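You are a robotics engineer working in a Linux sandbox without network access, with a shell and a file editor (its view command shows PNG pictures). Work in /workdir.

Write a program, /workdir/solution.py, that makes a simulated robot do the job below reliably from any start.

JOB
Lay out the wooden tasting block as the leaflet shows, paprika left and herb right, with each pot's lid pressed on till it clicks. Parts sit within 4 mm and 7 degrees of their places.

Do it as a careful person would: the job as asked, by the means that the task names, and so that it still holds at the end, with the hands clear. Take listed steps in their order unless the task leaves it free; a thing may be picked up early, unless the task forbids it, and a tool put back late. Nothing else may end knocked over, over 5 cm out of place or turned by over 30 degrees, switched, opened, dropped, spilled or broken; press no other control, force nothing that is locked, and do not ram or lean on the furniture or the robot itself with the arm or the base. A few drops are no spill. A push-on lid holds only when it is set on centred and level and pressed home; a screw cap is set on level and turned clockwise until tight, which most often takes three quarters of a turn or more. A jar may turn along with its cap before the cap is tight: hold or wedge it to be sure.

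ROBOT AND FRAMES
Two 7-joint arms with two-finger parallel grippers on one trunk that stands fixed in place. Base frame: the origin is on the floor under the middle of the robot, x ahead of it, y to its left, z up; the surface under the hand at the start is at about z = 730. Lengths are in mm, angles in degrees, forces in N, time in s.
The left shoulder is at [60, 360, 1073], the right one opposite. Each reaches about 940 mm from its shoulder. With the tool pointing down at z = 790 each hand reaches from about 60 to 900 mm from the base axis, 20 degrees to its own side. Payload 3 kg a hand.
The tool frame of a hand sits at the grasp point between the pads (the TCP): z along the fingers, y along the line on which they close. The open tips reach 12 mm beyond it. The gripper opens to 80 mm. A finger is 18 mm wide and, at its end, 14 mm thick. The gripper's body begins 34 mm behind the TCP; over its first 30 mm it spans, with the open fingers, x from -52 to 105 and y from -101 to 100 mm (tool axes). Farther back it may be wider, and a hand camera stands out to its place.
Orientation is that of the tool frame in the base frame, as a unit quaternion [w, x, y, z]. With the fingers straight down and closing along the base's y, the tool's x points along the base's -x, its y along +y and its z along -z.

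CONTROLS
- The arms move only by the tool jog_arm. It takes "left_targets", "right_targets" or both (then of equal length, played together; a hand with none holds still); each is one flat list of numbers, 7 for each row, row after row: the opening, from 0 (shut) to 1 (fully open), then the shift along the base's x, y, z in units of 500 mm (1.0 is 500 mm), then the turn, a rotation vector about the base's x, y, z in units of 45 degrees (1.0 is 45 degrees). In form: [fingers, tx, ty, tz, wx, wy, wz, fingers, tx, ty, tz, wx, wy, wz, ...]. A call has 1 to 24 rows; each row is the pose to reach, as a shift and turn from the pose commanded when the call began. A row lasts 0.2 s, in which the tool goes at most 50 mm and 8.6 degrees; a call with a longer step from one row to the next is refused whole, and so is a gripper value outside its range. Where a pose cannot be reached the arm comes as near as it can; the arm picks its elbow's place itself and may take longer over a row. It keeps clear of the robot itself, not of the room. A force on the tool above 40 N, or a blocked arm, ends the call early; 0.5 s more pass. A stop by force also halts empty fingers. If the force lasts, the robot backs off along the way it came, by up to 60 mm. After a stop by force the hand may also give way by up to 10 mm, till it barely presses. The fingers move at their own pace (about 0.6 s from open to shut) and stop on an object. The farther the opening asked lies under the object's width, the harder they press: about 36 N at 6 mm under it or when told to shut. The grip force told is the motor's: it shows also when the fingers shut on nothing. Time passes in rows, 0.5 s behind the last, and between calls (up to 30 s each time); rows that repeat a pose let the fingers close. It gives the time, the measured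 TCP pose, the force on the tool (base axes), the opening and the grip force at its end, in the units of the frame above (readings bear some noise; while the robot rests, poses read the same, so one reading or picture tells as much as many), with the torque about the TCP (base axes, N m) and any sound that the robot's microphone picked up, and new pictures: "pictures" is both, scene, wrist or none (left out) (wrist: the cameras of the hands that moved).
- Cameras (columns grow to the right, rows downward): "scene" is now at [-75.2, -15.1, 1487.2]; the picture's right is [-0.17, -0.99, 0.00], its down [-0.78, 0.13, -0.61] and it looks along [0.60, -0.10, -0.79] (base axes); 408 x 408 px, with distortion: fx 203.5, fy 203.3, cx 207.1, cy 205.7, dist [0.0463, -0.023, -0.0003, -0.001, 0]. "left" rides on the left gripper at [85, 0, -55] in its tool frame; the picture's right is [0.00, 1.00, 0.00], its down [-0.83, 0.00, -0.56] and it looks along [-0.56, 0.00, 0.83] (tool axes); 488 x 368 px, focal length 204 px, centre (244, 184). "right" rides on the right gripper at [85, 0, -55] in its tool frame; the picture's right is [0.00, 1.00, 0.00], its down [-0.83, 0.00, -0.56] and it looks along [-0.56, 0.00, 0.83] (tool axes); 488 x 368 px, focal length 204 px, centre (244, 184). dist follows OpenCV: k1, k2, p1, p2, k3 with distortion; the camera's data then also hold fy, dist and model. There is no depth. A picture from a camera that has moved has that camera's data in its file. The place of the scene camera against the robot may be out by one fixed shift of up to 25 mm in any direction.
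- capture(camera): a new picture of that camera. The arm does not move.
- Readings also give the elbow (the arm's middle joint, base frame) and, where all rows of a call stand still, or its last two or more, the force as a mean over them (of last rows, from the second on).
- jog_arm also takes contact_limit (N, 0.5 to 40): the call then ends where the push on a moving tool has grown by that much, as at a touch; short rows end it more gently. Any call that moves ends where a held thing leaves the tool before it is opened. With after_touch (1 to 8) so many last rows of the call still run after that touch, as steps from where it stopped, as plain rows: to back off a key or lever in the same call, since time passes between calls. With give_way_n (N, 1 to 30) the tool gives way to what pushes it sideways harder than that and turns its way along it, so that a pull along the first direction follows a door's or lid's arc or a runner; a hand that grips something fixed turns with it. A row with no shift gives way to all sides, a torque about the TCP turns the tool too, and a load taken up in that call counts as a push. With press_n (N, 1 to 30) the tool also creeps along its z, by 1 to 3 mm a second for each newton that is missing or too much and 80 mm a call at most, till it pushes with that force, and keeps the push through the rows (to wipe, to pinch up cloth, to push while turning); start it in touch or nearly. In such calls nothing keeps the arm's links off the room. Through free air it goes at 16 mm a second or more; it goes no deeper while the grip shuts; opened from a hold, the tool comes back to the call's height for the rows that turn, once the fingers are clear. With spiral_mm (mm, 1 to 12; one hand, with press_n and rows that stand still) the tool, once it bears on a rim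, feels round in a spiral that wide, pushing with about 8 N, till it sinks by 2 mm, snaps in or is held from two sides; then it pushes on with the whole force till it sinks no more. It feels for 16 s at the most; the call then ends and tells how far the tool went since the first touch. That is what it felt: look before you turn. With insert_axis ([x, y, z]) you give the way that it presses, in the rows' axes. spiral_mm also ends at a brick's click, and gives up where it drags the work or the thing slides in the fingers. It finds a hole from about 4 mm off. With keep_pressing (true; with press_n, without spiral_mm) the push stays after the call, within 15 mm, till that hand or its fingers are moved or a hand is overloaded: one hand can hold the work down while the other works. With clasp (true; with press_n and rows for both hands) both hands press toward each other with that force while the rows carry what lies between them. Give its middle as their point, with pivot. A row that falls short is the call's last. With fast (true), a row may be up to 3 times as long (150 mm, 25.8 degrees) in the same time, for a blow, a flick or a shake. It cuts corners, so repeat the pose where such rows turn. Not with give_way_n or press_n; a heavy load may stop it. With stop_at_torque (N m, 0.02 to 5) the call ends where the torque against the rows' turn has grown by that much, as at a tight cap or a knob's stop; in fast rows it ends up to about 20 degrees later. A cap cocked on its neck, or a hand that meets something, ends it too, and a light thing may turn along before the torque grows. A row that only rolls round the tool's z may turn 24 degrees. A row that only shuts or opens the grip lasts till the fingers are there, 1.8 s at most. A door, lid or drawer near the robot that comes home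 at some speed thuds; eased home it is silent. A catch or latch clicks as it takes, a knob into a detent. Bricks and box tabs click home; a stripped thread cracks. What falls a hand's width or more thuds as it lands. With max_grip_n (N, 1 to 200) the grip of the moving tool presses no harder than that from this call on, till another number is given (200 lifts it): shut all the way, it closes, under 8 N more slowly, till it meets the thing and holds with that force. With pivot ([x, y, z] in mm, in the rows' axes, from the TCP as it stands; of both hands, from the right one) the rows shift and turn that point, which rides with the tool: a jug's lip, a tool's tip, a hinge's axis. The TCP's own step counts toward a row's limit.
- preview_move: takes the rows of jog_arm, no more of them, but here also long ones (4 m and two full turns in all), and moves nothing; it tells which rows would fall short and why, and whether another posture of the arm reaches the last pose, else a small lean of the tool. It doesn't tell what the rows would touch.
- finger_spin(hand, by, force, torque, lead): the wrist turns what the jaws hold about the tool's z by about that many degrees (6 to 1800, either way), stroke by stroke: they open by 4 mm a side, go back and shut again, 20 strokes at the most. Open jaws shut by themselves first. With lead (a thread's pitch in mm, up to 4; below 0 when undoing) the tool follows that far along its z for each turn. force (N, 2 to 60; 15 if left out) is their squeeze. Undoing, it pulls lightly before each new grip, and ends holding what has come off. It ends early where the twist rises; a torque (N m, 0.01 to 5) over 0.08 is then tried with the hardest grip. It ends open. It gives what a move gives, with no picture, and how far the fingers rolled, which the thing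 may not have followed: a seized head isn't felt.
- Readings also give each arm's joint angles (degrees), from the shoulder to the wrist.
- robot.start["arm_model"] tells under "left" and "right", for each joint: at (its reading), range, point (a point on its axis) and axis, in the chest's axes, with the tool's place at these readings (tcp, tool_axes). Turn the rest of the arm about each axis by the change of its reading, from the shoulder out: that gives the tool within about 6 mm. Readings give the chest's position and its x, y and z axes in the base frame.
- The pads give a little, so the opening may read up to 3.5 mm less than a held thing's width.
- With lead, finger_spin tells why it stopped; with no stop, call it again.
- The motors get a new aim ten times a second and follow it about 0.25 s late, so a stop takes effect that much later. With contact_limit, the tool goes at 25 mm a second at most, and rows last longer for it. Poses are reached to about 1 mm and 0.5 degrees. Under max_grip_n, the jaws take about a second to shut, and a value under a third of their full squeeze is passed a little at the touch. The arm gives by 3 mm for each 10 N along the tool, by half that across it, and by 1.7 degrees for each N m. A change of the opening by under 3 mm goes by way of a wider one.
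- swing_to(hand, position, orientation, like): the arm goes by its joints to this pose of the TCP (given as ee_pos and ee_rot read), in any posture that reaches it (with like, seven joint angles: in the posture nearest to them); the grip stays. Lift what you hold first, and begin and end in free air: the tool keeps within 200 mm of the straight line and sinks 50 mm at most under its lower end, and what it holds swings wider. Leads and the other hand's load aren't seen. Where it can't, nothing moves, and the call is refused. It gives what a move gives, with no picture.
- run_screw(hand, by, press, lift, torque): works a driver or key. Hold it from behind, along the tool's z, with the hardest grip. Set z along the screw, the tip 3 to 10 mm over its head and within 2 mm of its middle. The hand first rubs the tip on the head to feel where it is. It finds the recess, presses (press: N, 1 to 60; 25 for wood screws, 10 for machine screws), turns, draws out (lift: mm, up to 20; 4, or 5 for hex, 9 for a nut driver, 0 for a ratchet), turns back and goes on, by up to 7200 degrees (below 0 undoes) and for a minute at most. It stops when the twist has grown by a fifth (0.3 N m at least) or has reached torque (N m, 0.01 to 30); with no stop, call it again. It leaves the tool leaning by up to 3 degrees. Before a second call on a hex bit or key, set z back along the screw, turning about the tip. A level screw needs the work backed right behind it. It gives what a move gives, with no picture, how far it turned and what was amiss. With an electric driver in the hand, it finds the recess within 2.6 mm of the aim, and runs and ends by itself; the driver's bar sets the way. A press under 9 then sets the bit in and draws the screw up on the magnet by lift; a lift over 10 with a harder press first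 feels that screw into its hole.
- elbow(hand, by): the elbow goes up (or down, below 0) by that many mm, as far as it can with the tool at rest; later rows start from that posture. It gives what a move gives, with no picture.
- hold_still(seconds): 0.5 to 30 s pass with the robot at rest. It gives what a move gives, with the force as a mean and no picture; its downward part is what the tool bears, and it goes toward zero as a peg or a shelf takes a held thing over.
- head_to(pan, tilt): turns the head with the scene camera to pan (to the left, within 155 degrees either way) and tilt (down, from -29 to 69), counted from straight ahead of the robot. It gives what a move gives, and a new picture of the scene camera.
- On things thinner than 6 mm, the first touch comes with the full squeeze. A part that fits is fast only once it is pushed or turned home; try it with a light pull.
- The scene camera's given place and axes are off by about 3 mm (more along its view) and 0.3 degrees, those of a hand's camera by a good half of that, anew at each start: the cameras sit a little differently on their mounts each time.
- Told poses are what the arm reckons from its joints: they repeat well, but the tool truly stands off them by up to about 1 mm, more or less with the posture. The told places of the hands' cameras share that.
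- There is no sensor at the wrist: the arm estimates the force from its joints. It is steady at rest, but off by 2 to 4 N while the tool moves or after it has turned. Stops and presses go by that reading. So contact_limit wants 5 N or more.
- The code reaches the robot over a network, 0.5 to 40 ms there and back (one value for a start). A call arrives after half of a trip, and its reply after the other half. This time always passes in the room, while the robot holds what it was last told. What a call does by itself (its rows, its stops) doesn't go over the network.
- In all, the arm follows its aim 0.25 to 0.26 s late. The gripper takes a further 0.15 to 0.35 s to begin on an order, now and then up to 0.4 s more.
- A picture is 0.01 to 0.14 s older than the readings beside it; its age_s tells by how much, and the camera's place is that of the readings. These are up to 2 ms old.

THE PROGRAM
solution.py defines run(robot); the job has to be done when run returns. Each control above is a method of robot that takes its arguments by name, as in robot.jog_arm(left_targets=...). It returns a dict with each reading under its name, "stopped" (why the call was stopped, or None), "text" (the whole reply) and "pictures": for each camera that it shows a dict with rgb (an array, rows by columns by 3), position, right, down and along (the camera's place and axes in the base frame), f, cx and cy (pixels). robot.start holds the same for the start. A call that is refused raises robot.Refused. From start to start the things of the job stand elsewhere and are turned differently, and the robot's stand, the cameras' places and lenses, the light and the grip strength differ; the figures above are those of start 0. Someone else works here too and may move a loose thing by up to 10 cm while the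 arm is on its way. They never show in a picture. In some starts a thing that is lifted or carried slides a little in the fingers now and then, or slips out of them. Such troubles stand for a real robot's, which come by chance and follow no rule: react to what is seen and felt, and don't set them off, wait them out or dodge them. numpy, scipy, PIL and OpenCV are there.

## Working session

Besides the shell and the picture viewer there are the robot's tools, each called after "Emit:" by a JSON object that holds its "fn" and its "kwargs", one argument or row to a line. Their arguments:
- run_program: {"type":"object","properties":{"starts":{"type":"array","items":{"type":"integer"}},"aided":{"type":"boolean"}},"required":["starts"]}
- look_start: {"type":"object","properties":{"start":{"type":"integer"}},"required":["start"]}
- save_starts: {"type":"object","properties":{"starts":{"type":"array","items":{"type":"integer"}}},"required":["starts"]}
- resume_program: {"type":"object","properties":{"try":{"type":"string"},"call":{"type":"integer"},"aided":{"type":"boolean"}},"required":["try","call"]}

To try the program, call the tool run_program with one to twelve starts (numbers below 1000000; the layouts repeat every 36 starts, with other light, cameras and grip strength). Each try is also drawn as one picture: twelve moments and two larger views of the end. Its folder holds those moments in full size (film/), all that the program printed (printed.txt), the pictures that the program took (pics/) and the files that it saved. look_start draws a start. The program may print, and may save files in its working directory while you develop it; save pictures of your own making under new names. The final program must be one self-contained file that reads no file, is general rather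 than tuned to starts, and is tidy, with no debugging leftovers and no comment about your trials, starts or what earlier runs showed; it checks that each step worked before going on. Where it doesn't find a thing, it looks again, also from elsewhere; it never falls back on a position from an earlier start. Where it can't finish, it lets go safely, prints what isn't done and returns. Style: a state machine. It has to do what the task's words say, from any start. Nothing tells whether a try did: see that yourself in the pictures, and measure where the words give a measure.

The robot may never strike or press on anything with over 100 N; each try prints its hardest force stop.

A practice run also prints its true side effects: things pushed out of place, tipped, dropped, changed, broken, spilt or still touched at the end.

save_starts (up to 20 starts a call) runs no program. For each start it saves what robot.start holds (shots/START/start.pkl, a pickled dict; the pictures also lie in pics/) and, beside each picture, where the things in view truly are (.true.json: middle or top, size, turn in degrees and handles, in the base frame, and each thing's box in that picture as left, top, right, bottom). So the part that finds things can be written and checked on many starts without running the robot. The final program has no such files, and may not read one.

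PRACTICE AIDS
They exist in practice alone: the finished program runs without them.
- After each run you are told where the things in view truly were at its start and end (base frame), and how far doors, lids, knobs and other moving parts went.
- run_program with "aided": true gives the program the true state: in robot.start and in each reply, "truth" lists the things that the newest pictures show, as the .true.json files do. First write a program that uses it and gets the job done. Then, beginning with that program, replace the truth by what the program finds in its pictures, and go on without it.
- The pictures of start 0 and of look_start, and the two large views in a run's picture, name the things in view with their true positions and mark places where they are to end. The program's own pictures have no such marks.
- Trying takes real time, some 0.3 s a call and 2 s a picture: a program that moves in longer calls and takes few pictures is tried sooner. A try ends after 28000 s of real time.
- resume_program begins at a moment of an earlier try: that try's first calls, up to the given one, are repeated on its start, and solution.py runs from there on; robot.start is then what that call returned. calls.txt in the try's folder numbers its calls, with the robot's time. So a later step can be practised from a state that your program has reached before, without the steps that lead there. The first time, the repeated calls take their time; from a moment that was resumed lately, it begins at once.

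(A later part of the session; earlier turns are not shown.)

View /workdir/tmp/v.png

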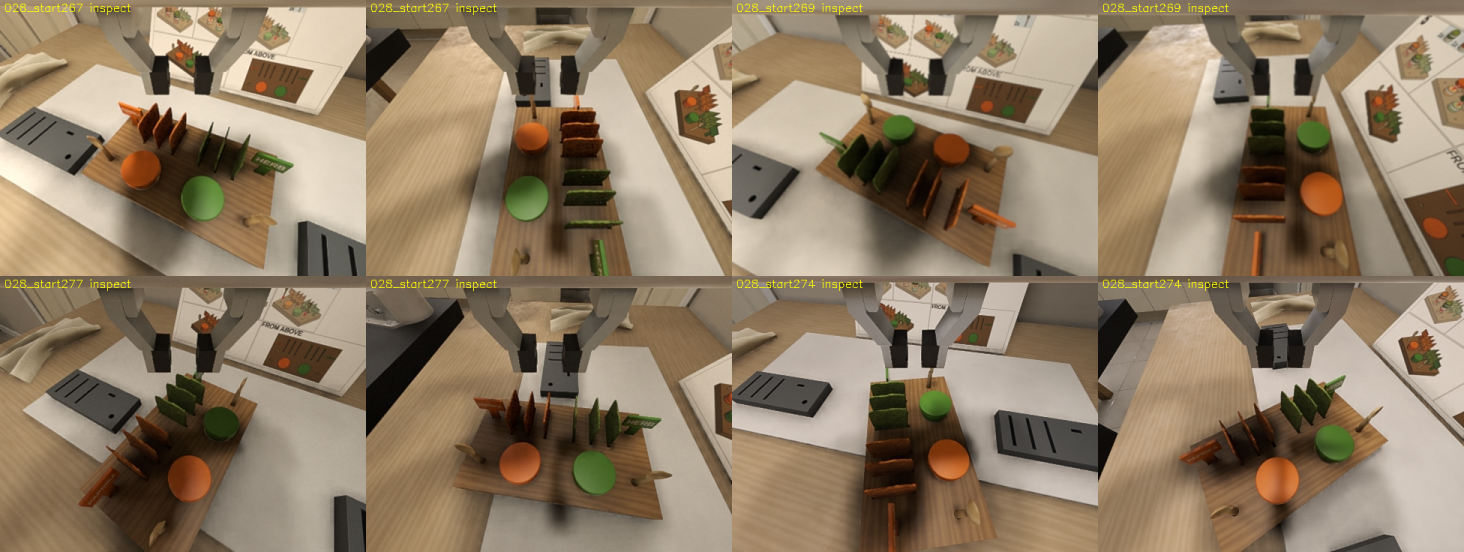

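Emit:
{"fn": "run_program", "kwargs": {
  "starts": [270,258,276,274,278,279,280,281]
}}

```text
start 270: the program ran to its end; ended at 576 s after 397 calls; force stops 0; side effects: none; picture: runs/029_start270/film.png
truly, at the start (base frame, mm): tasting block middle [657.0, -39.0, 752.0], turned 178.0 degrees; paprika cracker middle [614.0, -286.0, 777.0], turned -90.0 degrees; paprika cracker middle [617.0, 186.0, 777.0], turned -90.0 degrees; paprika cracker middle [614.0, -342.0, 777.0], turned -90.0 degrees; paprika dip pot middle [835.0, 160.0, 759.0], turned 50.0 degrees; tasting spoon middle [598.0, 80.0, 785.0], turned -90.0 degrees; paprika sign middle [632.0, -387.0, 776.0], turned -90.0 degrees; herb cracker middle [617.0, 214.0, 777.0], turned -90.0 degrees; herb cracker middle [614.0, -314.0, 777.0], turned -90.0 degrees; herb cracker middle [616.0, 158.0, 777.0], turned -90.0 degrees; herb dip pot middle [770.0, -188.0, 759.0], turned -132.0 degrees; tasting spoon middle [595.0, -420.0, 785.0], turned -90.0 degrees; herb sign middle [634.0, 113.0, 776.0], turned -90.0 degrees; orange pot lid middle [757.0, -385.0, 746.0], turned -108.0 degrees; green pot lid middle [742.0, 186.0, 746.0], turned -90.0 degrees; slotted holder middle [614.0, -353.0, 750.0], turned -90.0 degrees
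truly, at the end (base frame, mm): tasting block middle [658.0, -39.0, 752.0], turned 178.0 degrees; paprika cracker middle [731.0, -76.0, 779.0], turned 177.0 degrees; paprika cracker middle [679.0, -74.0, 779.0], turned 178.0 degrees; paprika cracker middle [704.0, -75.0, 779.0], turned 178.0 degrees; paprika dip pot middle [705.0, -2.0, 765.0], turned -25.0 degrees; tasting spoon middle [763.0, -5.0, 787.0], turned 178.0 degrees; paprika sign middle [763.0, -78.0, 778.0], turned 177.0 degrees; herb cracker middle [635.0, -72.0, 779.0], turned 178.0 degrees; herb cracker middle [583.0, -70.0, 779.0], turned 178.0 degrees; herb cracker middle [609.0, -71.0, 779.0], turned 178.0 degrees; herb dip pot middle [615.0, 2.0, 765.0], turned -7.0 degrees; herb sign middle [548.0, -69.0, 778.0], turned 177.0 degrees; orange pot lid middle [705.0, -2.0, 783.0], turned -47.0 degrees; green pot lid middle [615.0, 2.0, 783.0], turned 176.0 degrees; slotted holder middle [614.0, -353.0, 750.0], turned -90.0 degrees; red cloth middle [690.0, -614.0, 735.0], its own corners [[825.0, -543.0, 731.0], [818.0, -689.0, 731.0], [567.0, -714.0, 731.0], [560.0, -578.0, 731.0]], 56% lying open
Done: every part is in its place, and both lids clicked.

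start 258: the program ran to its end; ended at 555 s after 383 calls; force stops 0; side effects: none; picture: runs/029_start258/film.png
truly, at the start (base frame, mm): tasting block middle [571.0, -116.0, 752.0], turned 170.0 degrees; paprika cracker middle [625.0, -343.0, 777.0], turned -90.0 degrees; paprika cracker middle [625.0, 129.0, 777.0], turned -90.0 degrees; paprika cracker middle [625.0, -399.0, 777.0], turned -90.0 degrees; paprika dip pot middle [772.0, -75.0, 759.0], turned -171.0 degrees; tasting spoon middle [607.0, 23.0, 785.0], turned -90.0 degrees; paprika sign middle [643.0, -444.0, 776.0], turned -90.0 degrees; herb cracker middle [625.0, 157.0, 777.0], turned -90.0 degrees; herb cracker middle [625.0, -371.0, 777.0], turned -90.0 degrees; herb cracker middle [625.0, 101.0, 777.0], turned -90.0 degrees; herb dip pot middle [774.0, -300.0, 759.0], turned 108.0 degrees; tasting spoon middle [607.0, -477.0, 785.0], turned -90.0 degrees; herb sign middle [643.0, 56.0, 776.0], turned -90.0 degrees; orange pot lid middle [819.0, -385.0, 746.0], turned 8.0 degrees; green pot lid middle [772.0, 37.0, 746.0], turned 177.0 degrees; slotted holder middle [625.0, -410.0, 750.0], turned -90.0 degrees
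truly, at the end (base frame, mm): tasting block middle [571.0, -116.0, 752.0], turned 169.0 degrees; paprika cracker middle [615.0, -159.0, 779.0], turned 169.0 degrees; paprika cracker middle [587.0, -153.0, 779.0], turned 169.0 degrees; paprika cracker middle [641.0, -164.0, 779.0], turned 169.0 degrees; paprika dip pot middle [621.0, -86.0, 765.0], turned -122.0 degrees; tasting spoon middle [681.0, -97.0, 787.0], turned 169.0 degrees; paprika sign middle [671.0, -170.0, 778.0], turned 169.0 degrees; herb cracker middle [546.0, -147.0, 779.0], turned 169.0 degrees; herb cracker middle [520.0, -142.0, 779.0], turned 169.0 degrees; herb cracker middle [495.0, -138.0, 779.0], turned 169.0 degrees; herb dip pot middle [535.0, -69.0, 765.0], turned 179.0 degrees; orange pot lid middle [621.0, -86.0, 783.0], turned 66.0 degrees; green pot lid middle [535.0, -69.0, 783.0], turned 130.0 degrees; slotted holder middle [625.0, -410.0, 750.0], turned -90.0 degrees; red cloth middle [690.0, -664.0, 735.0], its own corners [[825.0, -593.0, 731.0], [818.0, -739.0, 731.0], [567.0, -764.0, 731.0], [560.0, -628.0, 731.0]], 56% lying open; cream cloth middle [707.0, 350.0, 739.0], its own corners [[584.0, 255.0, 731.0], [591.0, 406.0, 731.0], [829.0, 451.0, 731.0], [828.0, 290.0, 731.0]], 43% lying open
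Done: every part is in its place, and both lids clicked.

start 276: the program ran to its end; ended at 594 s after 417 calls; force stops 0; side effects: none; picture: runs/029_start276/film.png
truly, at the start (base frame, mm): tasting block middle [555.0, -155.0, 752.0], turned 5.0 degrees; paprika cracker middle [625.0, -343.0, 777.0], turned -90.0 degrees; paprika cracker middle [625.0, 129.0, 777.0], turned -90.0 degrees; paprika cracker middle [625.0, -399.0, 777.0], turned -90.0 degrees; paprika dip pot middle [742.0, -60.0, 759.0], turned -64.0 degrees; tasting spoon middle [607.0, 23.0, 785.0], turned -90.0 degrees; paprika sign middle [643.0, -444.0, 776.0], turned -90.0 degrees; herb cracker middle [625.0, 157.0, 777.0], turned -90.0 degrees; herb cracker middle [625.0, -371.0, 777.0], turned -90.0 degrees; herb cracker middle [625.0, 101.0, 777.0], turned -90.0 degrees; herb dip pot middle [715.0, -339.0, 759.0], turned -14.0 degrees; tasting spoon middle [607.0, -477.0, 785.0], turned -90.0 degrees; herb sign middle [643.0, 56.0, 776.0], turned -90.0 degrees; orange pot lid middle [805.0, -389.0, 746.0], turned -152.0 degrees; green pot lid middle [737.0, 79.0, 746.0], turned 85.0 degrees; slotted holder middle [625.0, -410.0, 750.0], turned -90.0 degrees
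truly, at the end (base frame, mm): tasting block middle [555.0, -155.0, 752.0], turned 5.0 degrees; paprika cracker middle [531.0, -123.0, 779.0], turned 5.0 degrees; paprika cracker middle [480.0, -127.0, 780.0], turned 5.0 degrees; paprika cracker middle [507.0, -125.0, 779.0], turned 5.0 degrees; paprika dip pot middle [514.0, -196.0, 765.0], turned -143.0 degrees; tasting spoon middle [453.0, -202.0, 787.0], turned 6.0 degrees; paprika sign middle [444.0, -130.0, 778.0], turned 5.0 degrees; herb cracker middle [575.0, -118.0, 779.0], turned 5.0 degrees; herb cracker middle [601.0, -116.0, 779.0], turned 5.0 degrees; herb cracker middle [627.0, -114.0, 779.0], turned 5.0 degrees; herb dip pot middle [604.0, -188.0, 765.0], turned -88.0 degrees; tasting spoon middle [663.0, -184.0, 787.0], turned 5.0 degrees; herb sign middle [660.0, -111.0, 778.0], turned 5.0 degrees; orange pot lid middle [514.0, -196.0, 783.0], turned -70.0 degrees; green pot lid middle [604.0, -188.0, 783.0], turned 42.0 degrees; slotted holder middle [625.0, -410.0, 750.0], turned -90.0 degrees
Done: every part is in its place, and both lids clicked.

start 274: the program ran to its end; ended at 825 s after 532 calls; force stops 0; side effects: none; picture: runs/029_start274/film.png
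truly, at the start (base frame, mm): tasting block middle [626.0, -242.0, 752.0], turned 19.0 degrees; paprika cracker middle [675.0, -393.0, 777.0], turned -90.0 degrees; paprika cracker middle [675.0, 79.0, 777.0], turned -90.0 degrees; paprika cracker middle [675.0, -449.0, 777.0], turned -90.0 degrees; paprika dip pot middle [760.0, 21.0, 759.0], turned -157.0 degrees; tasting spoon middle [657.0, -27.0, 785.0], turned -90.0 degrees; paprika sign middle [693.0, -494.0, 776.0], turned -90.0 degrees; herb cracker middle [675.0, 107.0, 777.0], turned -90.0 degrees; herb cracker middle [675.0, -421.0, 777.0], turned -90.0 degrees; herb cracker middle [675.0, 51.0, 777.0], turned -90.0 degrees; herb dip pot middle [859.0, -416.0, 759.0], turned 171.0 degrees; tasting spoon middle [657.0, -527.0, 785.0], turned -90.0 degrees; herb sign middle [693.0, 6.0, 776.0], turned -90.0 degrees; orange pot lid middle [808.0, -556.0, 746.0], turned 26.0 degrees; green pot lid middle [824.0, 102.0, 746.0], turned -132.0 degrees; slotted holder middle [675.0, 40.0, 750.0], turned -90.0 degrees
truly, at the end (base frame, mm): tasting block middle [626.0, -241.0, 752.0], turned 18.0 degrees; paprika cracker middle [593.0, -216.0, 780.0], turned 19.0 degrees; paprika cracker middle [543.0, -232.0, 779.0], turned 18.0 degrees; paprika cracker middle [567.0, -224.0, 779.0], turned 18.0 degrees; paprika dip pot middle [596.0, -291.0, 765.0], turned -59.0 degrees; tasting spoon middle [737.0, -245.0, 787.0], turned 17.0 degrees; paprika sign middle [514.0, -242.0, 778.0], turned 19.0 degrees; herb cracker middle [633.0, -202.0, 779.0], turned 18.0 degrees; herb cracker middle [658.0, -193.0, 779.0], turned 18.0 degrees; herb cracker middle [682.0, -185.0, 779.0], turned 18.0 degrees; herb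 dip pot middle [681.0, -262.0, 765.0], turned -93.0 degrees; tasting spoon middle [540.0, -310.0, 787.0], turned 18.0 degrees; herb sign middle [719.0, -175.0, 778.0], turned 19.0 degrees; orange pot lid middle [596.0, -291.0, 783.0], turned -27.0 degrees; green pot lid middle [681.0, -262.0, 783.0], turned 122.0 degrees; slotted holder middle [675.0, -459.0, 750.0], turned -90.0 degrees
Done: every part is in its place, and both lids clicked.

start 278: the program ran to its end; ended at 607 s after 380 calls; force stops 0; side effects: none; picture: runs/029_start278/film.png
truly, at the start (base frame, mm): tasting block middle [720.0, -172.0, 752.0], turned -92.0 degrees; paprika cracker middle [702.0, -366.0, 777.0], turned -92.0 degrees; paprika cracker middle [716.0, 106.0, 777.0], turned -92.0 degrees; paprika cracker middle [701.0, -422.0, 777.0], turned -92.0 degrees; paprika dip pot middle [879.0, -2.0, 759.0], turned -97.0 degrees; tasting spoon middle [695.0, 1.0, 785.0], turned -92.0 degrees; paprika sign middle [717.0, -467.0, 776.0], turned -92.0 degrees; herb cracker middle [717.0, 134.0, 777.0], turned -92.0 degrees; herb cracker middle [701.0, -394.0, 777.0], turned -92.0 degrees; herb cracker middle [715.0, 78.0, 777.0], turned -92.0 degrees; herb dip pot middle [884.0, -261.0, 759.0], turned -83.0 degrees; tasting spoon middle [680.0, -499.0, 785.0], turned -92.0 degrees; herb sign middle [732.0, 33.0, 776.0], turned -92.0 degrees; orange pot lid middle [897.0, -459.0, 746.0], turned -87.0 degrees; green pot lid middle [832.0, 176.0, 746.0], turned 68.0 degrees; spice jar middle [470.0, -623.0, 1340.0], turned 168.0 degrees
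truly, at the end (base frame, mm): tasting block middle [720.0, -172.0, 752.0], turned -92.0 degrees; paprika cracker middle [756.0, -152.0, 779.0], turned -92.0 degrees; paprika cracker middle [757.0, -100.0, 779.0], turned -92.0 degrees; paprika cracker middle [756.0, -125.0, 779.0], turned -92.0 degrees; paprika dip pot middle [684.0, -125.0, 765.0], turned -134.0 degrees; tasting spoon middle [686.0, -67.0, 787.0], turned -92.0 degrees; paprika sign middle [759.0, -66.0, 778.0], turned -92.0 degrees; herb cracker middle [752.0, -248.0, 779.0], turned -92.0 degrees; herb cracker middle [754.0, -195.0, 779.0], turned -92.0 degrees; herb cracker middle [753.0, -222.0, 779.0], turned -92.0 degrees; herb dip pot middle [681.0, -215.0, 765.0], turned -91.0 degrees; tasting spoon middle [679.0, -275.0, 787.0], turned -92.0 degrees; herb sign middle [751.0, -282.0, 778.0], turned -92.0 degrees; orange pot lid middle [684.0, -125.0, 783.0], turned -60.0 degrees; green pot lid middle [832.0, 176.0, 745.0], turned 68.0 degrees; slotted holder middle [700.0, -433.0, 750.0], turned -92.0 degrees
Not done: 1 x herb lid

start 279: the program ran to its end; ended at 562 s after 383 calls; force stops 0; side effects: none; picture: runs/029_start279/film.png
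truly, at the start (base frame, mm): tasting block middle [562.0, -197.0, 752.0], turned 35.0 degrees; paprika cracker middle [575.0, -393.0, 777.0], turned -90.0 degrees; paprika cracker middle [575.0, 79.0, 777.0], turned -90.0 degrees; paprika cracker middle [575.0, -449.0, 777.0], turned -90.0 degrees; paprika dip pot middle [792.0, 55.0, 759.0], turned 103.0 degrees; tasting spoon middle [557.0, -27.0, 785.0], turned -90.0 degrees; paprika sign middle [593.0, -494.0, 776.0], turned -90.0 degrees; herb cracker middle [575.0, 107.0, 777.0], turned -90.0 degrees; herb cracker middle [575.0, -421.0, 777.0], turned -90.0 degrees; herb cracker middle [575.0, 51.0, 777.0], turned -90.0 degrees; herb dip pot middle [677.0, -375.0, 759.0], turned -90.0 degrees; tasting spoon middle [557.0, -527.0, 785.0], turned -90.0 degrees; herb sign middle [593.0, 6.0, 776.0], turned -90.0 degrees; orange pot lid middle [772.0, -547.0, 746.0], turned 41.0 degrees; green pot lid middle [676.0, 100.0, 746.0], turned 2.0 degrees; slotted holder middle [575.0, 40.0, 750.0], turned -90.0 degrees
truly, at the end (base frame, mm): tasting block middle [562.0, -197.0, 752.0], turned 35.0 degrees; paprika cracker middle [523.0, -180.0, 779.0], turned 35.0 degrees; paprika cracker middle [481.0, -211.0, 779.0], turned 36.0 degrees; paprika cracker middle [504.0, -194.0, 779.0], turned 35.0 degrees; paprika dip pot middle [547.0, -253.0, 765.0], turned 74.0 degrees; tasting spoon middle [669.0, -167.0, 787.0], turned 35.0 degrees; paprika sign middle [453.0, -230.0, 778.0], turned 35.0 degrees; herb cracker middle [559.0, -155.0, 779.0], turned 35.0 degrees; herb cracker middle [581.0, -140.0, 779.0], turned 36.0 degrees; herb cracker middle [602.0, -125.0, 779.0], turned 35.0 degrees; herb dip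 pot middle [621.0, -202.0, 765.0], turned -133.0 degrees; tasting spoon middle [499.0, -288.0, 787.0], turned 35.0 degrees; herb sign middle [630.0, -105.0, 778.0], turned 35.0 degrees; orange pot lid middle [547.0, -253.0, 783.0], turned 9.0 degrees; green pot lid middle [621.0, -202.0, 783.0], turned -63.0 degrees; slotted holder middle [575.0, -460.0, 750.0], turned -90.0 degrees
Done: every part is in its place, and both lids clicked.

start 280: the program ran to its end; ended at 570 s after 398 calls; force stops 0; side effects: none; picture: runs/029_start280/film.png
truly, at the start (base frame, mm): tasting block middle [603.0, -120.0, 752.0], turned -170.0 degrees; paprika cracker middle [670.0, -345.0, 777.0], turned -90.0 degrees; paprika cracker middle [669.0, 127.0, 777.0], turned -90.0 degrees; paprika cracker middle [670.0, -401.0, 777.0], turned -90.0 degrees; paprika dip pot middle [783.0, 35.0, 759.0], turned -76.0 degrees; tasting spoon middle [651.0, 21.0, 785.0], turned -90.0 degrees; paprika sign middle [688.0, -445.0, 776.0], turned -90.0 degrees; herb cracker middle [669.0, 155.0, 777.0], turned -90.0 degrees; herb cracker middle [670.0, -373.0, 777.0], turned -90.0 degrees; herb cracker middle [669.0, 99.0, 777.0], turned -90.0 degrees; herb dip pot middle [823.0, -333.0, 759.0], turned -77.0 degrees; tasting spoon middle [652.0, -479.0, 785.0], turned -90.0 degrees; herb sign middle [687.0, 55.0, 776.0], turned -90.0 degrees; orange pot lid middle [765.0, -508.0, 746.0], turned -46.0 degrees; green pot lid middle [848.0, 114.0, 746.0], turned -71.0 degrees; slotted holder middle [670.0, -412.0, 750.0], turned -90.0 degrees
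truly, at the end (base frame, mm): tasting block middle [603.0, -120.0, 752.0], turned -170.0 degrees; paprika cracker middle [660.0, -145.0, 779.0], turned -170.0 degrees; paprika cracker middle [632.0, -149.0, 779.0], turned -170.0 degrees; paprika cracker middle [685.0, -140.0, 779.0], turned -170.0 degrees; paprika dip pot middle [641.0, -74.0, 765.0], turned -118.0 degrees; tasting spoon middle [696.0, -64.0, 787.0], turned -171.0 degrees; paprika sign middle [715.0, -135.0, 778.0], turned -170.0 degrees; herb cracker middle [588.0, -157.0, 779.0], turned -170.0 degrees; herb cracker middle [539.0, -167.0, 779.0], turned -170.0 degrees; herb cracker middle [564.0, -161.0, 780.0], turned -170.0 degrees; herb dip pot middle [553.0, -89.0, 765.0], turned 25.0 degrees; orange pot lid middle [641.0, -74.0, 783.0], turned 82.0 degrees; green pot lid middle [553.0, -89.0, 783.0], turned -96.0 degrees; slotted holder middle [670.0, -412.0, 750.0], turned -90.0 degrees; red cloth middle [740.0, -664.0, 735.0], its own corners [[875.0, -593.0, 731.0], [868.0, -739.0, 731.0], [617.0, -764.0, 731.0], [610.0, -628.0, 731.0]], 56% lying open; cream cloth middle [757.0, 350.0, 739.0], its own corners [[634.0, 255.0, 731.0], [641.0, 406.0, 731.0], [879.0, 451.0, 731.0], [878.0, 290.0, 731.0]], 43% lying open
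Done: every part is in its place, and both lids clicked.

start 281: the program ran to its end; ended at 841 s after 560 calls; force stops 2, the hardest at 40 N; side effects: none; picture: runs/029_start281/film.png
truly, at the start (base frame, mm): tasting block middle [728.0, -222.0, 752.0], turned -172.0 degrees; paprika cracker middle [675.0, -393.0, 777.0], turned -90.0 degrees; paprika cracker middle [675.0, 79.0, 777.0], turned -90.0 degrees; paprika cracker middle [675.0, -449.0, 777.0], turned -90.0 degrees; paprika dip pot middle [774.0, -12.0, 759.0], turned 104.0 degrees; tasting spoon middle [657.0, -27.0, 785.0], turned -90.0 degrees; paprika sign middle [693.0, -494.0, 776.0], turned -90.0 degrees; herb cracker middle [675.0, 107.0, 777.0], turned -90.0 degrees; herb cracker middle [675.0, -421.0, 777.0], turned -90.0 degrees; herb cracker middle [675.0, 51.0, 777.0], turned -90.0 degrees; herb dip pot middle [856.0, -387.0, 759.0], turned -159.0 degrees; tasting spoon middle [657.0, -527.0, 785.0], turned -90.0 degrees; herb sign middle [693.0, 6.0, 776.0], turned -90.0 degrees; orange pot lid middle [768.0, -522.0, 746.0], turned 13.0 degrees; green pot lid middle [758.0, 157.0, 744.0], turned 90.0 degrees; slotted holder middle [675.0, 40.0, 750.0], turned -90.0 degrees
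truly, at the end (base frame, mm): tasting block middle [727.0, -222.0, 752.0], turned -172.0 degrees; paprika cracker middle [754.0, -252.0, 779.0], turned -172.0 degrees; paprika cracker middle [806.0, -246.0, 779.0], turned -173.0 degrees; paprika cracker middle [779.0, -250.0, 779.0], turned -172.0 degrees; paprika dip pot middle [766.0, -179.0, 765.0], turned -12.0 degrees; tasting spoon middle [824.0, -170.0, 787.0], turned -172.0 degrees; herb cracker middle [711.0, -258.0, 779.0], turned -172.0 degrees; herb cracker middle [685.0, -262.0, 779.0], turned -172.0 degrees; herb cracker middle [659.0, -265.0, 779.0], turned -172.0 degrees; herb dip pot middle [677.0, -190.0, 765.0], turned 149.0 degrees; tasting spoon middle [619.0, -198.0, 787.0], turned -173.0 degrees; herb sign middle [625.0, -271.0, 778.0], turned -172.0 degrees; orange pot lid middle [766.0, -179.0, 783.0], turned 114.0 degrees; green pot lid middle [677.0, -190.0, 783.0], turned -162.0 degrees; slotted holder middle [675.0, -460.0, 750.0], turned -90.0 degrees; red cloth middle [740.0, -714.0, 735.0], its own corners [[875.0, -643.0, 731.0], [868.0, -789.0, 731.0], [617.0, -814.0, 731.0], [610.0, -678.0, 731.0]], 56% lying open
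CARRY: the right arm was stopped: stopped (right hand): the held thing left the tool; the commanded pose is now the measured one
GRASP: the fingers did not close on the spoon
OFFER: the spoon slipped out
Done: every part is in its place, and both lids clicked.
```

```bash
cd /workdir; ls; ls runs | tail -20; cat runs/029_start278/notes.txt | tail -60; cat runs/029_start278/printed.txt | tail -30
```

```text
pics
runs
shots
solution.py
src
start0
tmp
028_start265
028_start266
028_start267
028_start268
028_start269
028_start270
028_start272
028_start273
028_start274
028_start275
028_start276
028_start277
029_start258
029_start270
029_start274
029_start276
029_start278
029_start279
029_start280
029_start281
 460.0 #300 APPROACH PAPRIKA LID pic 64
 464.3 #304     fit paprika lid 1 n39 s0.93 l0.93 d0.26 a1.00 move -1.3 0.8 -0.00 (897.4 -459.3 740.0 y-0.0 l0.0)
 466.7 #306     fit paprika lid 2 n84 s0.99 l1.00 d0.15 a1.00 move 0.1 0.1 0.00 (897.4 -459.2 740.0 y-0.0 l0.0)
 466.7 #306 GRASP PAPRIKA LID pic 66
 475.5 #311   held op 49.9
 475.5 #311 CARRY PAPRIKA LID pic 66
 479.4 #315     fit block 1 n75 s0.94 l0.94 d0.35 a1.00 move -0.1 -0.5 -0.13 (720.1 -172.0 764.0 y-92.0 l0.0)
 481.4 #317     fit block 2 n125 s0.81 l0.71 d0.17 a1.00 move -0.0 0.3 0.12 (720.4 -172.0 764.0 y-91.9 l0.0)
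 481.4 #317 PRESS_LID PAPRIKA LID pic 68
 485.5 #319     touch 8 left 1.0 op 49.9
 485.5 #320   HEARD snap
 488.2 #320     touch 16 left -1.2 op 49.9
 488.2 #320 RELEASE PAPRIKA LID pic 68
 491.0 #323     fit block 1 n66 s0.80 l0.80 d0.32 a1.00 move -0.2 0.2 0.02 (720.6 -171.8 764.0 y-91.9 l0.0)
 492.6 #324 CHOOSE pic 69
 492.6 #324   plan spoon right cost 2 tilt -0 from (695.2 1.1 744.0 y-91.6 l0.0) to block (686.1 -66.6 746.0 y-91.9 l0.0) spin 0 
 492.6 #324 APPROACH SPOON pic 69
 509.6 #328     fit holder 1 n171 s0.99 l0.99 d0.19 a0.98 move -0.1 -0.2 -0.08 (715.0 67.6 760.0 y-91.7 l0.0)
 511.4 #330     fit holder 2 n290 s0.98 l0.99 d0.15 a0.97 move -0.1 0.1 -0.04 (715.1 67.7 760.0 y-91.8 l0.0)
 511.4 #330 GRASP SPOON pic 71
 519.3 #335   held op 5.8
 519.3 #335 CARRY SPOON pic 71
 521.4 #338     fit block 1 n83 s1.00 l1.00 d0.25 a1.00 move 0.4 -0.5 -0.00 (720.1 -172.2 764.0 y-91.9 l0.0)
 523.1 #340     fit block 2 n151 s1.00 l1.00 d0.18 a1.00 move -0.1 0.1 -0.01 (720.1 -172.1 764.0 y-91.9 l0.0)
 523.1 #340 INSERT SPOON pic 73
 528.9 #342     touch 8 left 0.2 op 5.8
 528.9 #342 RELEASE SPOON pic 73
 532.5 #345     fit block 1 n45 s0.90 l0.90 d0.29 a1.00 move 0.0 0.2 -0.04 (720.3 -172.1 764.0 y-92.0 l0.0)
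 532.5 #345     confirm spoon True 0.93
 534.1 #346 CHOOSE pic 74
 534.1 #346   plan spoon right cost 4 tilt 0 from (680.7 -498.6 744.0 y-91.6 l0.0) to block (678.8 -274.8 746.0 y-92.0 l0.0) spin 0 
 534.1 #346 APPROACH SPOON pic 74
 553.6 #350     fit holder 1 n119 s0.92 l0.92 d0.14 a1.00 move 0.4 -0.0 -0.09 (700.5 -432.5 760.0 y-91.7 l0.0)
 555.4 #352     fit holder 2 n204 s0.89 l0.95 d0.10 a1.00 move -0.2 0.0 0.03 (700.6 -432.3 760.0 y-91.6 l0.0)
 555.4 #352 GRASP SPOON pic 76
 563.3 #357   held op 5.5
 563.3 #357 CARRY SPOON pic 76
 566.3 #360     fit block 1 n78 s0.94 l0.94 d0.26 a1.00 move -0.3 -0.3 0.15 (720.1 -171.8 764.0 y-91.8 l0.0)
 568.9 #362     fit block 2 n148 s0.95 l0.96 d0.18 a1.00 move 0.2 0.1 -0.01 (720.2 -172.0 764.0 y-91.8 l0.0)
 568.9 #362 INSERT SPOON pic 78
 574.5 #364     touch 8 left 0.6 op 5.5
 574.5 #364 RELEASE SPOON pic 78
 577.4 #367     fit block 1 n52 s0.98 l0.98 d0.27 a1.00 move -0.2 -0.1 -0.02 (720.1 -171.8 764.0 y-91.8 l0.0)
 577.4 #367     confirm spoon True 0.99
 578.7 #368 CHOOSE pic 79
 578.7 #368 INSPECT pic 79
 602.4 #377     fit block 3 n226 s0.87 l0.89 d0.14 a1.00 move 0.3 0.3 -0.07 (720.4 -172.1 764.0 y-91.9 l0.0)
 602.4 #377     confirm paprika cracker True 0.91
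 602.4 #377     confirm paprika cracker True 0.79
 602.4 #377     confirm paprika cracker True 0.92
 602.4 #377     confirm herb cracker True 0.80
 602.4 #377     confirm herb cracker True 0.89
 602.4 #377     confirm herb cracker True 0.99
 602.4 #377     confirm paprika sign True 0.96
 602.4 #377     confirm herb sign True 0.97
 602.4 #377     fit herb pot 3 n134 s0.77 l0.82 d0.16 a1.00 move -0.1 -0.3 0.00 (680.7 -215.1 746.0 y-91.9 l0.0)
 602.4 #377     confirm spoon True 0.96
 602.4 #377     confirm spoon True 0.97
 602.4 #377 FINISH pic 82
 607.5 #380 END cpu 107
Not done: 1 x herb lid
```

```bash
cd /workdir; wc -l src/*; cat src/f_job.py
```

```text
  288 src/a_geometry.py
  188 src/b_motion.py
  302 src/c_plan.py
  418 src/d_vision.py
  267 src/e_scene.py
  436 src/f_job.py
 1899 total
from c_plan import *


# ---------------------------------------------------------------------------------------------- the job

class State(Enum):
    WAKE = auto()
    SURVEY = auto()
    CALIBRATE = auto()
    TAKE_STOCK = auto()
    CHOOSE = auto()
    SEEK = auto()
    APPROACH = auto()
    GRASP = auto()
    CARRY = auto()
    INSERT = auto()
    PRESS_LID = auto()
    DIVERT = auto()
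    OFFER = auto()
    TAKE_OVER = auto()
    WITHDRAW = auto()
    RELEASE = auto()
    SET_DOWN = auto()
    INSPECT = auto()
    RECOVER = auto()
    FINISH = auto()
    DONE = auto()


# Rounds of views over the whole table: the hand, and its place and yaw.
SURVEYS = [[("left", (620, 140, 1000), 0), ("right", (620, -130, 1000), 0), ("right", (620, -380, 1000), 0)],
           [("left", (580, 230, 980), -25), ("left", (620, 0, 980), 0), ("right", (620, -250, 980), 0),
            ("right", (580, -470, 980), 25)],
           [("left", (520, 150, 1040), 10), ("left", (660, 60, 960), -30), ("right", (660, -260, 960), 30),
            ("right", (520, -350, 1040), -10)]]
# Offsets at which a part is tried over its opening, one after the other.
OFFSETS = [(0, 0), (3.5, 3.5), (0, 0), (0, 1.6), (0, -1.6), (1.4, 0), (-1.4, 0), (0, 3.2), (0, -3.2), (2.8, 0), (-2.8, 0)]
MOST_TRIES, MOST_SEARCHES, MOST_SETBACKS = 12, 3, 20


class Job:
    """The state machine. Each state is a method that takes one step, checks it and gives the next state."""

    def __init__(self, robot):
        self.body = Body(robot)
        self.arms = list(self.body.arms.values())
        self.scene = Scene()
        self.views, self.places, self.seats = [], [], []
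        self.transfer = self.partner = None
        self.visits, self.searches, self.tries = Counter(), Counter(), Counter()

    def run(self):
        state = State.WAKE
        while state is not State.DONE:
            self.visits[state] += 1
            try:
                state = getattr(self, state.name.lower())()
            except Setback as setback:
                print(f"{state.name}: {setback}")
                state = State.RECOVER if self.visits[State.RECOVER] < MOST_SETBACKS + 5 else State.DONE
        self.report()

    # ------------------------------------------------------------------------------------------ looking

    def use(self, arm):
        """Only one arm is over the table at a time."""
        for other in self.arms:
            if other is not arm and not other.parked:
                other.travel(other.parking)

    def look(self, arm):
        picture = self.body.call("capture", camera=arm.name)["pictures"][arm.name]
        low, high, fingers = gripper_boxes(arm.opening)
        solids = [(arm.pose, a - 1, b + 1) for a, b in zip(low[:fingers + 1], high[:fingers + 1])]
        return View(picture, arm, solids + (self.held.solids if self.held else []))

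    def look_from(self, stations):
        views = []
        for arm, pose in stations:
            self.use(arm)
            arm.travel(pose)
            views.append(self.look(arm))
        return views

    def look_around(self, thing, arm=None):
        """Three views of a thing, from the hand that holds a part, or else from the nearer one."""
        target = thing.middle
        nearer = max(self.arms, key=lambda arm: arm.kinematics.spare_reach(tool_pose(target[:3, 3])) - 60 * arm.parked)
        arm = self.held.carrier if self.held else arm or nearer
        return self.look_from([(arm, pose) for pose in arm.vantages(target)])

    def look_over_table(self, round_number):
        stations = [(self.body.arms[name], tool_pose(position, yaw, -15))
                    for name, position, yaw in SURVEYS[round_number % len(SURVEYS)]]
        return self.look_from([(arm, pose) for arm, pose in stations if not self.held or arm is self.held.carrier])

    # ------------------------------------------------------------------------------------------ what is where

    @property
    def held(self):
        return next((thing for thing in self.scene.things if thing.held), None)

    def occupant(self, place):
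        return next((part for part in self.scene.others() if part.kind == place.kind
                     and part.carrier is place.carrier and distance(part.pose, place.pose) < 4), None)

    def is_done(self, place):
        part = self.occupant(place)
        return part is not None and (part.kind != "lid" or part.clicked)

    def spare_parts(self, place):
        placed = [self.occupant(other) for other in self.places if self.is_done(other)]
        return [part for part in self.scene.others(*placed) if place.takes(part) and self.tries[part] < MOST_TRIES]

    def vacancies(self, part):
        """The empty places that take a part: those of the leaflet, and the holders' seats."""
        return [place for place in self.places + self.seats if place.takes(part) and not self.occupant(place)]

    def missing(self):
        return [thing for thing in self.scene.things if thing.lost and self.searches[thing] < MOST_SEARCHES]

    # ------------------------------------------------------------------------------------------ getting ready

    def wake(self):
        for arm in self.arms:
            arm.set_opening(80.0)
            arm.unfold()
            arm.travel(arm.parking)
        return State.SURVEY

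    def survey(self):
        if self.visits[State.SURVEY] > 2 * len(SURVEYS):
            return State.FINISH
        self.views = self.look_over_table(self.visits[State.SURVEY] - 1)
        return State.CALIBRATE if self.scene.find_block(self.views) else State.SURVEY

    def calibrate(self):
        """Find how each hand's camera sits on its mount, from the block's edges seen from three sides.
        The left arm is then made to agree with the right one on where the block is."""
        block = self.scene.block
        for arm in reversed(self.arms):
            views = self.look_around(block, arm)
            found = fit(block.looks, block.pose, views, (), ON_LEVEL + MOUNT_PLAY, reaches=(6, 4, 3, 1.5, 1.5))
            if found.support < 0.6:
                return State.SURVEY
            if arm.name == "right":
                block.set_pose(found.pose)
            bias = shift(*(block.pose - found.pose)[:3, 3])
            arm.correct(bias, found.mount)
            self.views = [view.remounted(found.mount, bias) if view.arm is arm else view for view in self.views]
        return State.TAKE_STOCK

    def take_stock(self):
        if not self.scene.take_stock(self.views):
            return State.SURVEY
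        self.places = leaflet_places(self.scene)
        self.seats = [Place(part.kind, None, part.carrier, part.local) for part in self.scene.things if part.carrier]
        return State.CHOOSE

    # ------------------------------------------------------------------------------------------ one part

    def choose(self):
        """Plan for the leaflet's first place that is still open, with a part that is astray if there is one."""
        if self.missing():
            return State.SEEK
        for place in self.places:
            ready = place.carrier.carrier is not None if place.kind == "lid" else True
            if ready and not (self.is_done(place) or place.carrier.lost or self.tries[place] >= MOST_TRIES):
                plans = [plan(self.scene, self.arms, part, place) for part in self.spare_parts(place)]
                plans = [transfer for transfer in plans if transfer.arm]
                if plans:
                    self.transfer = min(plans, key=lambda transfer: (not transfer.part.astray, transfer.cost))
                    self.tries[self.transfer.part] += 2
                    return State.APPROACH
        return State.INSPECT

    def seek(self):
        """Look for a lost thing near where it was, then all over the table, then from close by where it seems to be."""
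        thing = self.missing()[0]
        vacancies = self.vacancies(thing)
        earlier = self.views[:3] if self.searches[thing] and thing.kind in THIN + ROUND else []
        self.views = self.look_around(thing)
        if not self.scene.find_again(thing, self.views, vacancies, area_around(thing.pose, 170)):
            self.views = earlier + self.views + self.look_over_table(self.searches[thing])
            self.scene.find_again(thing, self.views, vacancies, TABLE_AREA)
        if thing.astray or thing.lost:
            self.scene.find_again(thing, self.look_around(thing), vacancies, area_around(thing.middle, 70))
        again = thing.lost or self.visits[State.SEEK] > MOST_SETBACKS
        self.searches[thing] = self.searches[thing] + 1 if again else 0
        return State.SEEK if self.missing() else State.DIVERT if self.held else State.CHOOSE

    def watch(self, arm, goal, height, things):
        """Come down to a height over a goal, measuring some things on the way; tells whether they kept still."""
        poses, views = [thing.pose for thing in things], []
        arm.travel(arm.above(goal()))
        for lower in (False, True):
            if lower:
                arm.go(shift(z=height) @ goal(), 15)
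            views.append(self.look(arm))
            for thing, pose in zip(things, poses):
                thing.lost = not self.scene.measure(thing, views)
                turned = thing.kind not in ROUND and angle_between(thing.pose, pose) > 3
                if thing.lost or turned or distance(thing.pose, pose) > 6:
                    return False
        return True

    def approach(self):
        arm, part = self.transfer.arm, self.transfer.part
        self.use(arm)
        arm.set_opening(self.transfer.grasp.open_to_take)
        anchors = [] if part.astray else [part.carrier if part.kind in THIN else part]
        return State.GRASP if self.watch(arm, lambda: lifted(self.transfer.take, 30), 15, anchors) else State.CHOOSE

    def close_on(self, transfer):
        """Feel the way to a part and close the fingers on it, gently where they meet its edges."""
        arm, part, grasp = transfer.arm, transfer.part, transfer.grasp
        arm.line(transfer.take, 4, contact_limit=8)
        if distance(arm.pose, transfer.take) > grasp.slack:
            raise Setback(f"the fingers did not get round the {part}")
        if not grasp.plain:
            transfer.grasp = replace(grasp, pose=inverse(part.pose) @ arm.pose)
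        arm.set_opening(0.0, max_grip_n=15 if grasp.width > GRASP_WIDTH[part.kind] else 200)
        if not transfer.holding:
            raise Setback(f"the fingers did not close on the {part}")
        part.put_on(arm, inverse(transfer.grasp.pose))

    def grasp(self):
        arm, part = self.transfer.arm, self.transfer.part
        part.lost = True
        arm.go(lifted(self.transfer.take, 30), 8)
        self.close_on(self.transfer)
        part.lost = False
        arm.go(lifted(arm.aim, 25), 8)
        arm.rise(arm.TRAVEL_Z)
        return State.CARRY if self.transfer.grasp.plain else State.OFFER

    def check_hold(self):
        if not self.transfer.holding:
            raise Setback(f"the {self.transfer.part} slipped out")

    def rethink(self, change):
        """A part that has tumbled may lie in the hand turned otherwise than it seemed: take it to be so."""
        part, grasp = self.transfer.part, self.transfer.grasp
        if part.tumbled:
            self.transfer.grasp = replace(grasp, pose=change @ grasp.pose, plain=False)
            part.put_on(self.transfer.arm, inverse(self.transfer.grasp.pose))

    def carry(self):
        arm, place = self.transfer.arm, self.transfer.place
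        targets = {"pot": [self.scene.block], "board": []}.get(place.carrier.kind, [place.carrier])
        steady = self.watch(arm, lambda: self.transfer.put, place.depth + 24, targets)
        self.check_hold()
        if not steady:
            return State.SEEK if self.missing() else State.DIVERT
        return State.PRESS_LID if place.carrier.kind == "pot" else State.INSERT

    def insert(self):
        """Lower the part till it bears. It may have slid down in the fingers, so where it bears early, it is
        tried a little to the side as well: it is in when it goes much deeper than it does on the rim."""
        arm, place = self.transfer.arm, self.transfer.place
        lift, rim = place.depth + 24, 0.0
        for number, offset in enumerate(OFFSETS):
            put = place.pose @ shift(*offset) @ inverse(place.pose) @ self.transfer.put
            arm.go(shift(z=lift) @ put, 6)
            left = arm.touch(put, 8)
            if left < max(9, rim - 11) or not place.depth:
                return State.RELEASE
            rim = max(rim, left)
            lift = rim + 5 + (place.depth if number == 0 else 0)
            arm.go(shift(z=lift) @ put, 5)
        self.transfer.failures += 1
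        if place.kind == "spoon":
            self.rethink(overturned("spoon"))
        raise Setback(f"the {self.transfer.part} did not go in")

    def press_lid(self):
        """Set the lid on, let it find the rim if it sits high, and press harder and harder till it clicks."""
        arm, put, place, clicks = self.transfer.arm, self.transfer.put, self.transfer.place, self.body.clicks
        arm.go(shift(z=place.depth + 14) @ put, 6)
        left = arm.touch(put, 8)
        if left < -4.5 and self.body.clicks == clicks:
            place.carrier.lost = True
            raise Setback(f"the {place.carrier} is not there")
        if left > 3 and self.body.clicks == clicks:
            arm.jog([arm.aim] * 2, press_n=18, spiral_mm=4, insert_axis=[0, 0, -1])
        for force in (16, 22, 30):
            if self.body.clicks == clicks:
                arm.touch(arm.pose, force, step=1.0)
        if self.body.clicks == clicks:
            self.transfer.failures += 1
            self.rethink(overturned("lid"))
            raise Setback(f"the {self.transfer.part} did not click")
        self.transfer.part.clicked = True
        return State.RELEASE

    def destinations(self):
        """Where the part in hand may go: to its place, else to a holder's seat."""
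        places = [self.transfer.place] + [seat for seat in self.vacancies(self.held) if seat in self.seats]
        return [place for place in places if self.tries[place] < MOST_TRIES and not place.carrier.lost]

    def divert(self):
        """Plan anew with a part in the hand. One that will not go in, held like this, needs a new grasp."""
        self.check_hold()
        self.tries[self.transfer.place] += 1 + self.transfer.failures
        if self.transfer.failures > 1:
            return State.SET_DOWN
        if not self.transfer.grasp.plain:
            return State.OFFER
        transfer = plan_onward([self.transfer], self.destinations(), self.scene.obstacles())
        if transfer is None:
            return State.SET_DOWN
        self.transfer = transfer
        return State.CARRY

    def offer(self):
        """A part that was picked up as it lay is held up for the other hand."""
        arm = self.transfer.arm
        other = next(other for other in self.arms if other is not arm)
        taking = plan_takeover(self.transfer, other, self.destinations(), self.scene.obstacles())
        if taking is None or self.tries[self.transfer.place] >= MOST_TRIES:
            return State.SET_DOWN
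        arm.travel(meeting_pose(self.transfer, taking) @ self.transfer.grasp.pose)
        self.check_hold()
        other.set_opening(taking.grasp.open_to_take)
        other.travel(taking.take @ shift(z=-90))
        self.partner = taking
        return State.TAKE_OVER

    def take_over(self):
        self.partner.arm.go(self.partner.take @ shift(z=-35), 10)
        try:
            self.close_on(self.partner)
        except Setback:
            if self.partner.part.kind == "spoon":
                self.rethink(turn("z", 90))
            raise
        self.transfer, self.partner = self.partner, self.transfer
        return State.WITHDRAW

    def withdraw(self):
        """Of the two hands that met, the one that is not to keep the part opens and leaves."""
        leaving, self.partner = self.partner, None
        leaving.arm.set_opening(leaving.grasp.open_to_take, max_grip_n=200)
        leaving.arm.go(leaving.arm.aim @ shift(z=-90), 10)
        self.use(self.transfer.arm)
        return State.DIVERT

    def release(self):
        arm, part, place = self.transfer.arm, self.transfer.part, self.transfer.place
        arm.set_opening(self.transfer.grasp.open_to_leave)
        part.put_on(*((place.carrier, place.local) if place.depth else (None, place.pose)))
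        arm.go(shift(z=45) @ arm.aim, 10)
        views = [self.look(arm)]
        if place.depth:
            self.scene.measure(place.carrier.carrier or place.carrier, views)
        part.lost = not self.scene.confirm(part, views)
        arm.rise(arm.TRAVEL_Z)
        return State.CHOOSE

    def set_down(self):
        """Lay a part that cannot be put in on a free spot, to be found there and picked up anew."""
        arm, part, grasp = self.transfer.arm, self.transfer.part, self.transfer.grasp
        hanging = replace(self.transfer, grasp=grasp if grasp.plain else replace(grasp, pose=tool_pose((0, 0, 13))))
        rest = plan_onward([hanging], resting_places(self.scene, [arm], part), self.scene.obstacles())
        if rest is None:
            return State.FINISH
        arm.travel(arm.above(rest.put))
        arm.go(shift(z=75) @ rest.put, 10)
        arm.touch(rest.put, 8, step=4)
        arm.set_opening(grasp.open_to_take, max_grip_n=200)
        part.let_go()
        arm.go(shift(z=45) @ arm.aim, 10)
        return State.CHOOSE

    # ------------------------------------------------------------------------------------------ ending

    def recover(self):
        """After a setback: take the hand out of the way, and carry on from what it holds."""
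        if not self.places:
            return State.WAKE if self.visits[State.RECOVER] < 4 else State.FINISH
        if self.partner:
            return State.WITHDRAW
        if self.held and not self.transfer.holding:
            self.held.let_go()
        elif self.transfer and not self.held:
            self.transfer.part.misses.append(self.transfer.take)
        for arm in self.arms:
            if not self.held and arm.asked_opening == 0:
                arm.set_opening(self.transfer.grasp.open_to_take, max_grip_n=200)
            if arm.aim[2, 3] < arm.TRAVEL_Z - 30:
                arm.go(lifted(arm.aim, 30), 10)
            arm.rise(arm.TRAVEL_Z, 10)
        if self.visits[State.RECOVER] > MOST_SETBACKS:
            return State.FINISH
        return State.DIVERT if self.held else State.CHOOSE

    def inspect(self):
        """Look the block over from three sides; whatever is not in its place is sought and put there."""
        if self.visits[State.INSPECT] > 3:
            return State.FINISH
        block = self.scene.block
        views = self.look_around(block)
        block.lost = not self.scene.measure(block, views)
        parts = [part for part in map(self.occupant, self.places) if part and not block.lost]
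        for part in parts:
            covered = any(other.carrier is part for other in parts)
            part.lost = not (covered or self.scene.confirm(part, views))
        return State.CHOOSE if self.missing() else State.FINISH

    def finish(self):
        """Set down what is still in a hand, and take both hands away."""
        part = self.held
        if part:
            arm = part.carrier
            for _ in range(4):
                if arm.line(shift(z=-65) @ arm.aim, 4, contact_limit=8)["stopped"]:
                    break
            arm.set_opening(self.transfer.grasp.open_to_leave)
            part.let_go()
        for arm in self.arms:
            if not arm.parked:
                arm.travel(arm.parking)
        return State.DONE

    def report(self):
        undone = Counter(f"{place.flavour} {place.kind}" for place in self.places if not self.is_done(place))
        if not self.places:
            print("Not done: the set was not found complete, so nothing was laid out.")
        elif undone:
            print("Not done:", ", ".join(f"{count} x {name}" for name, count in undone.items()))
        else:
            print("Done: every part is in its place, and both lids clicked.")


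def run(robot):
    Job(robot).run()
```

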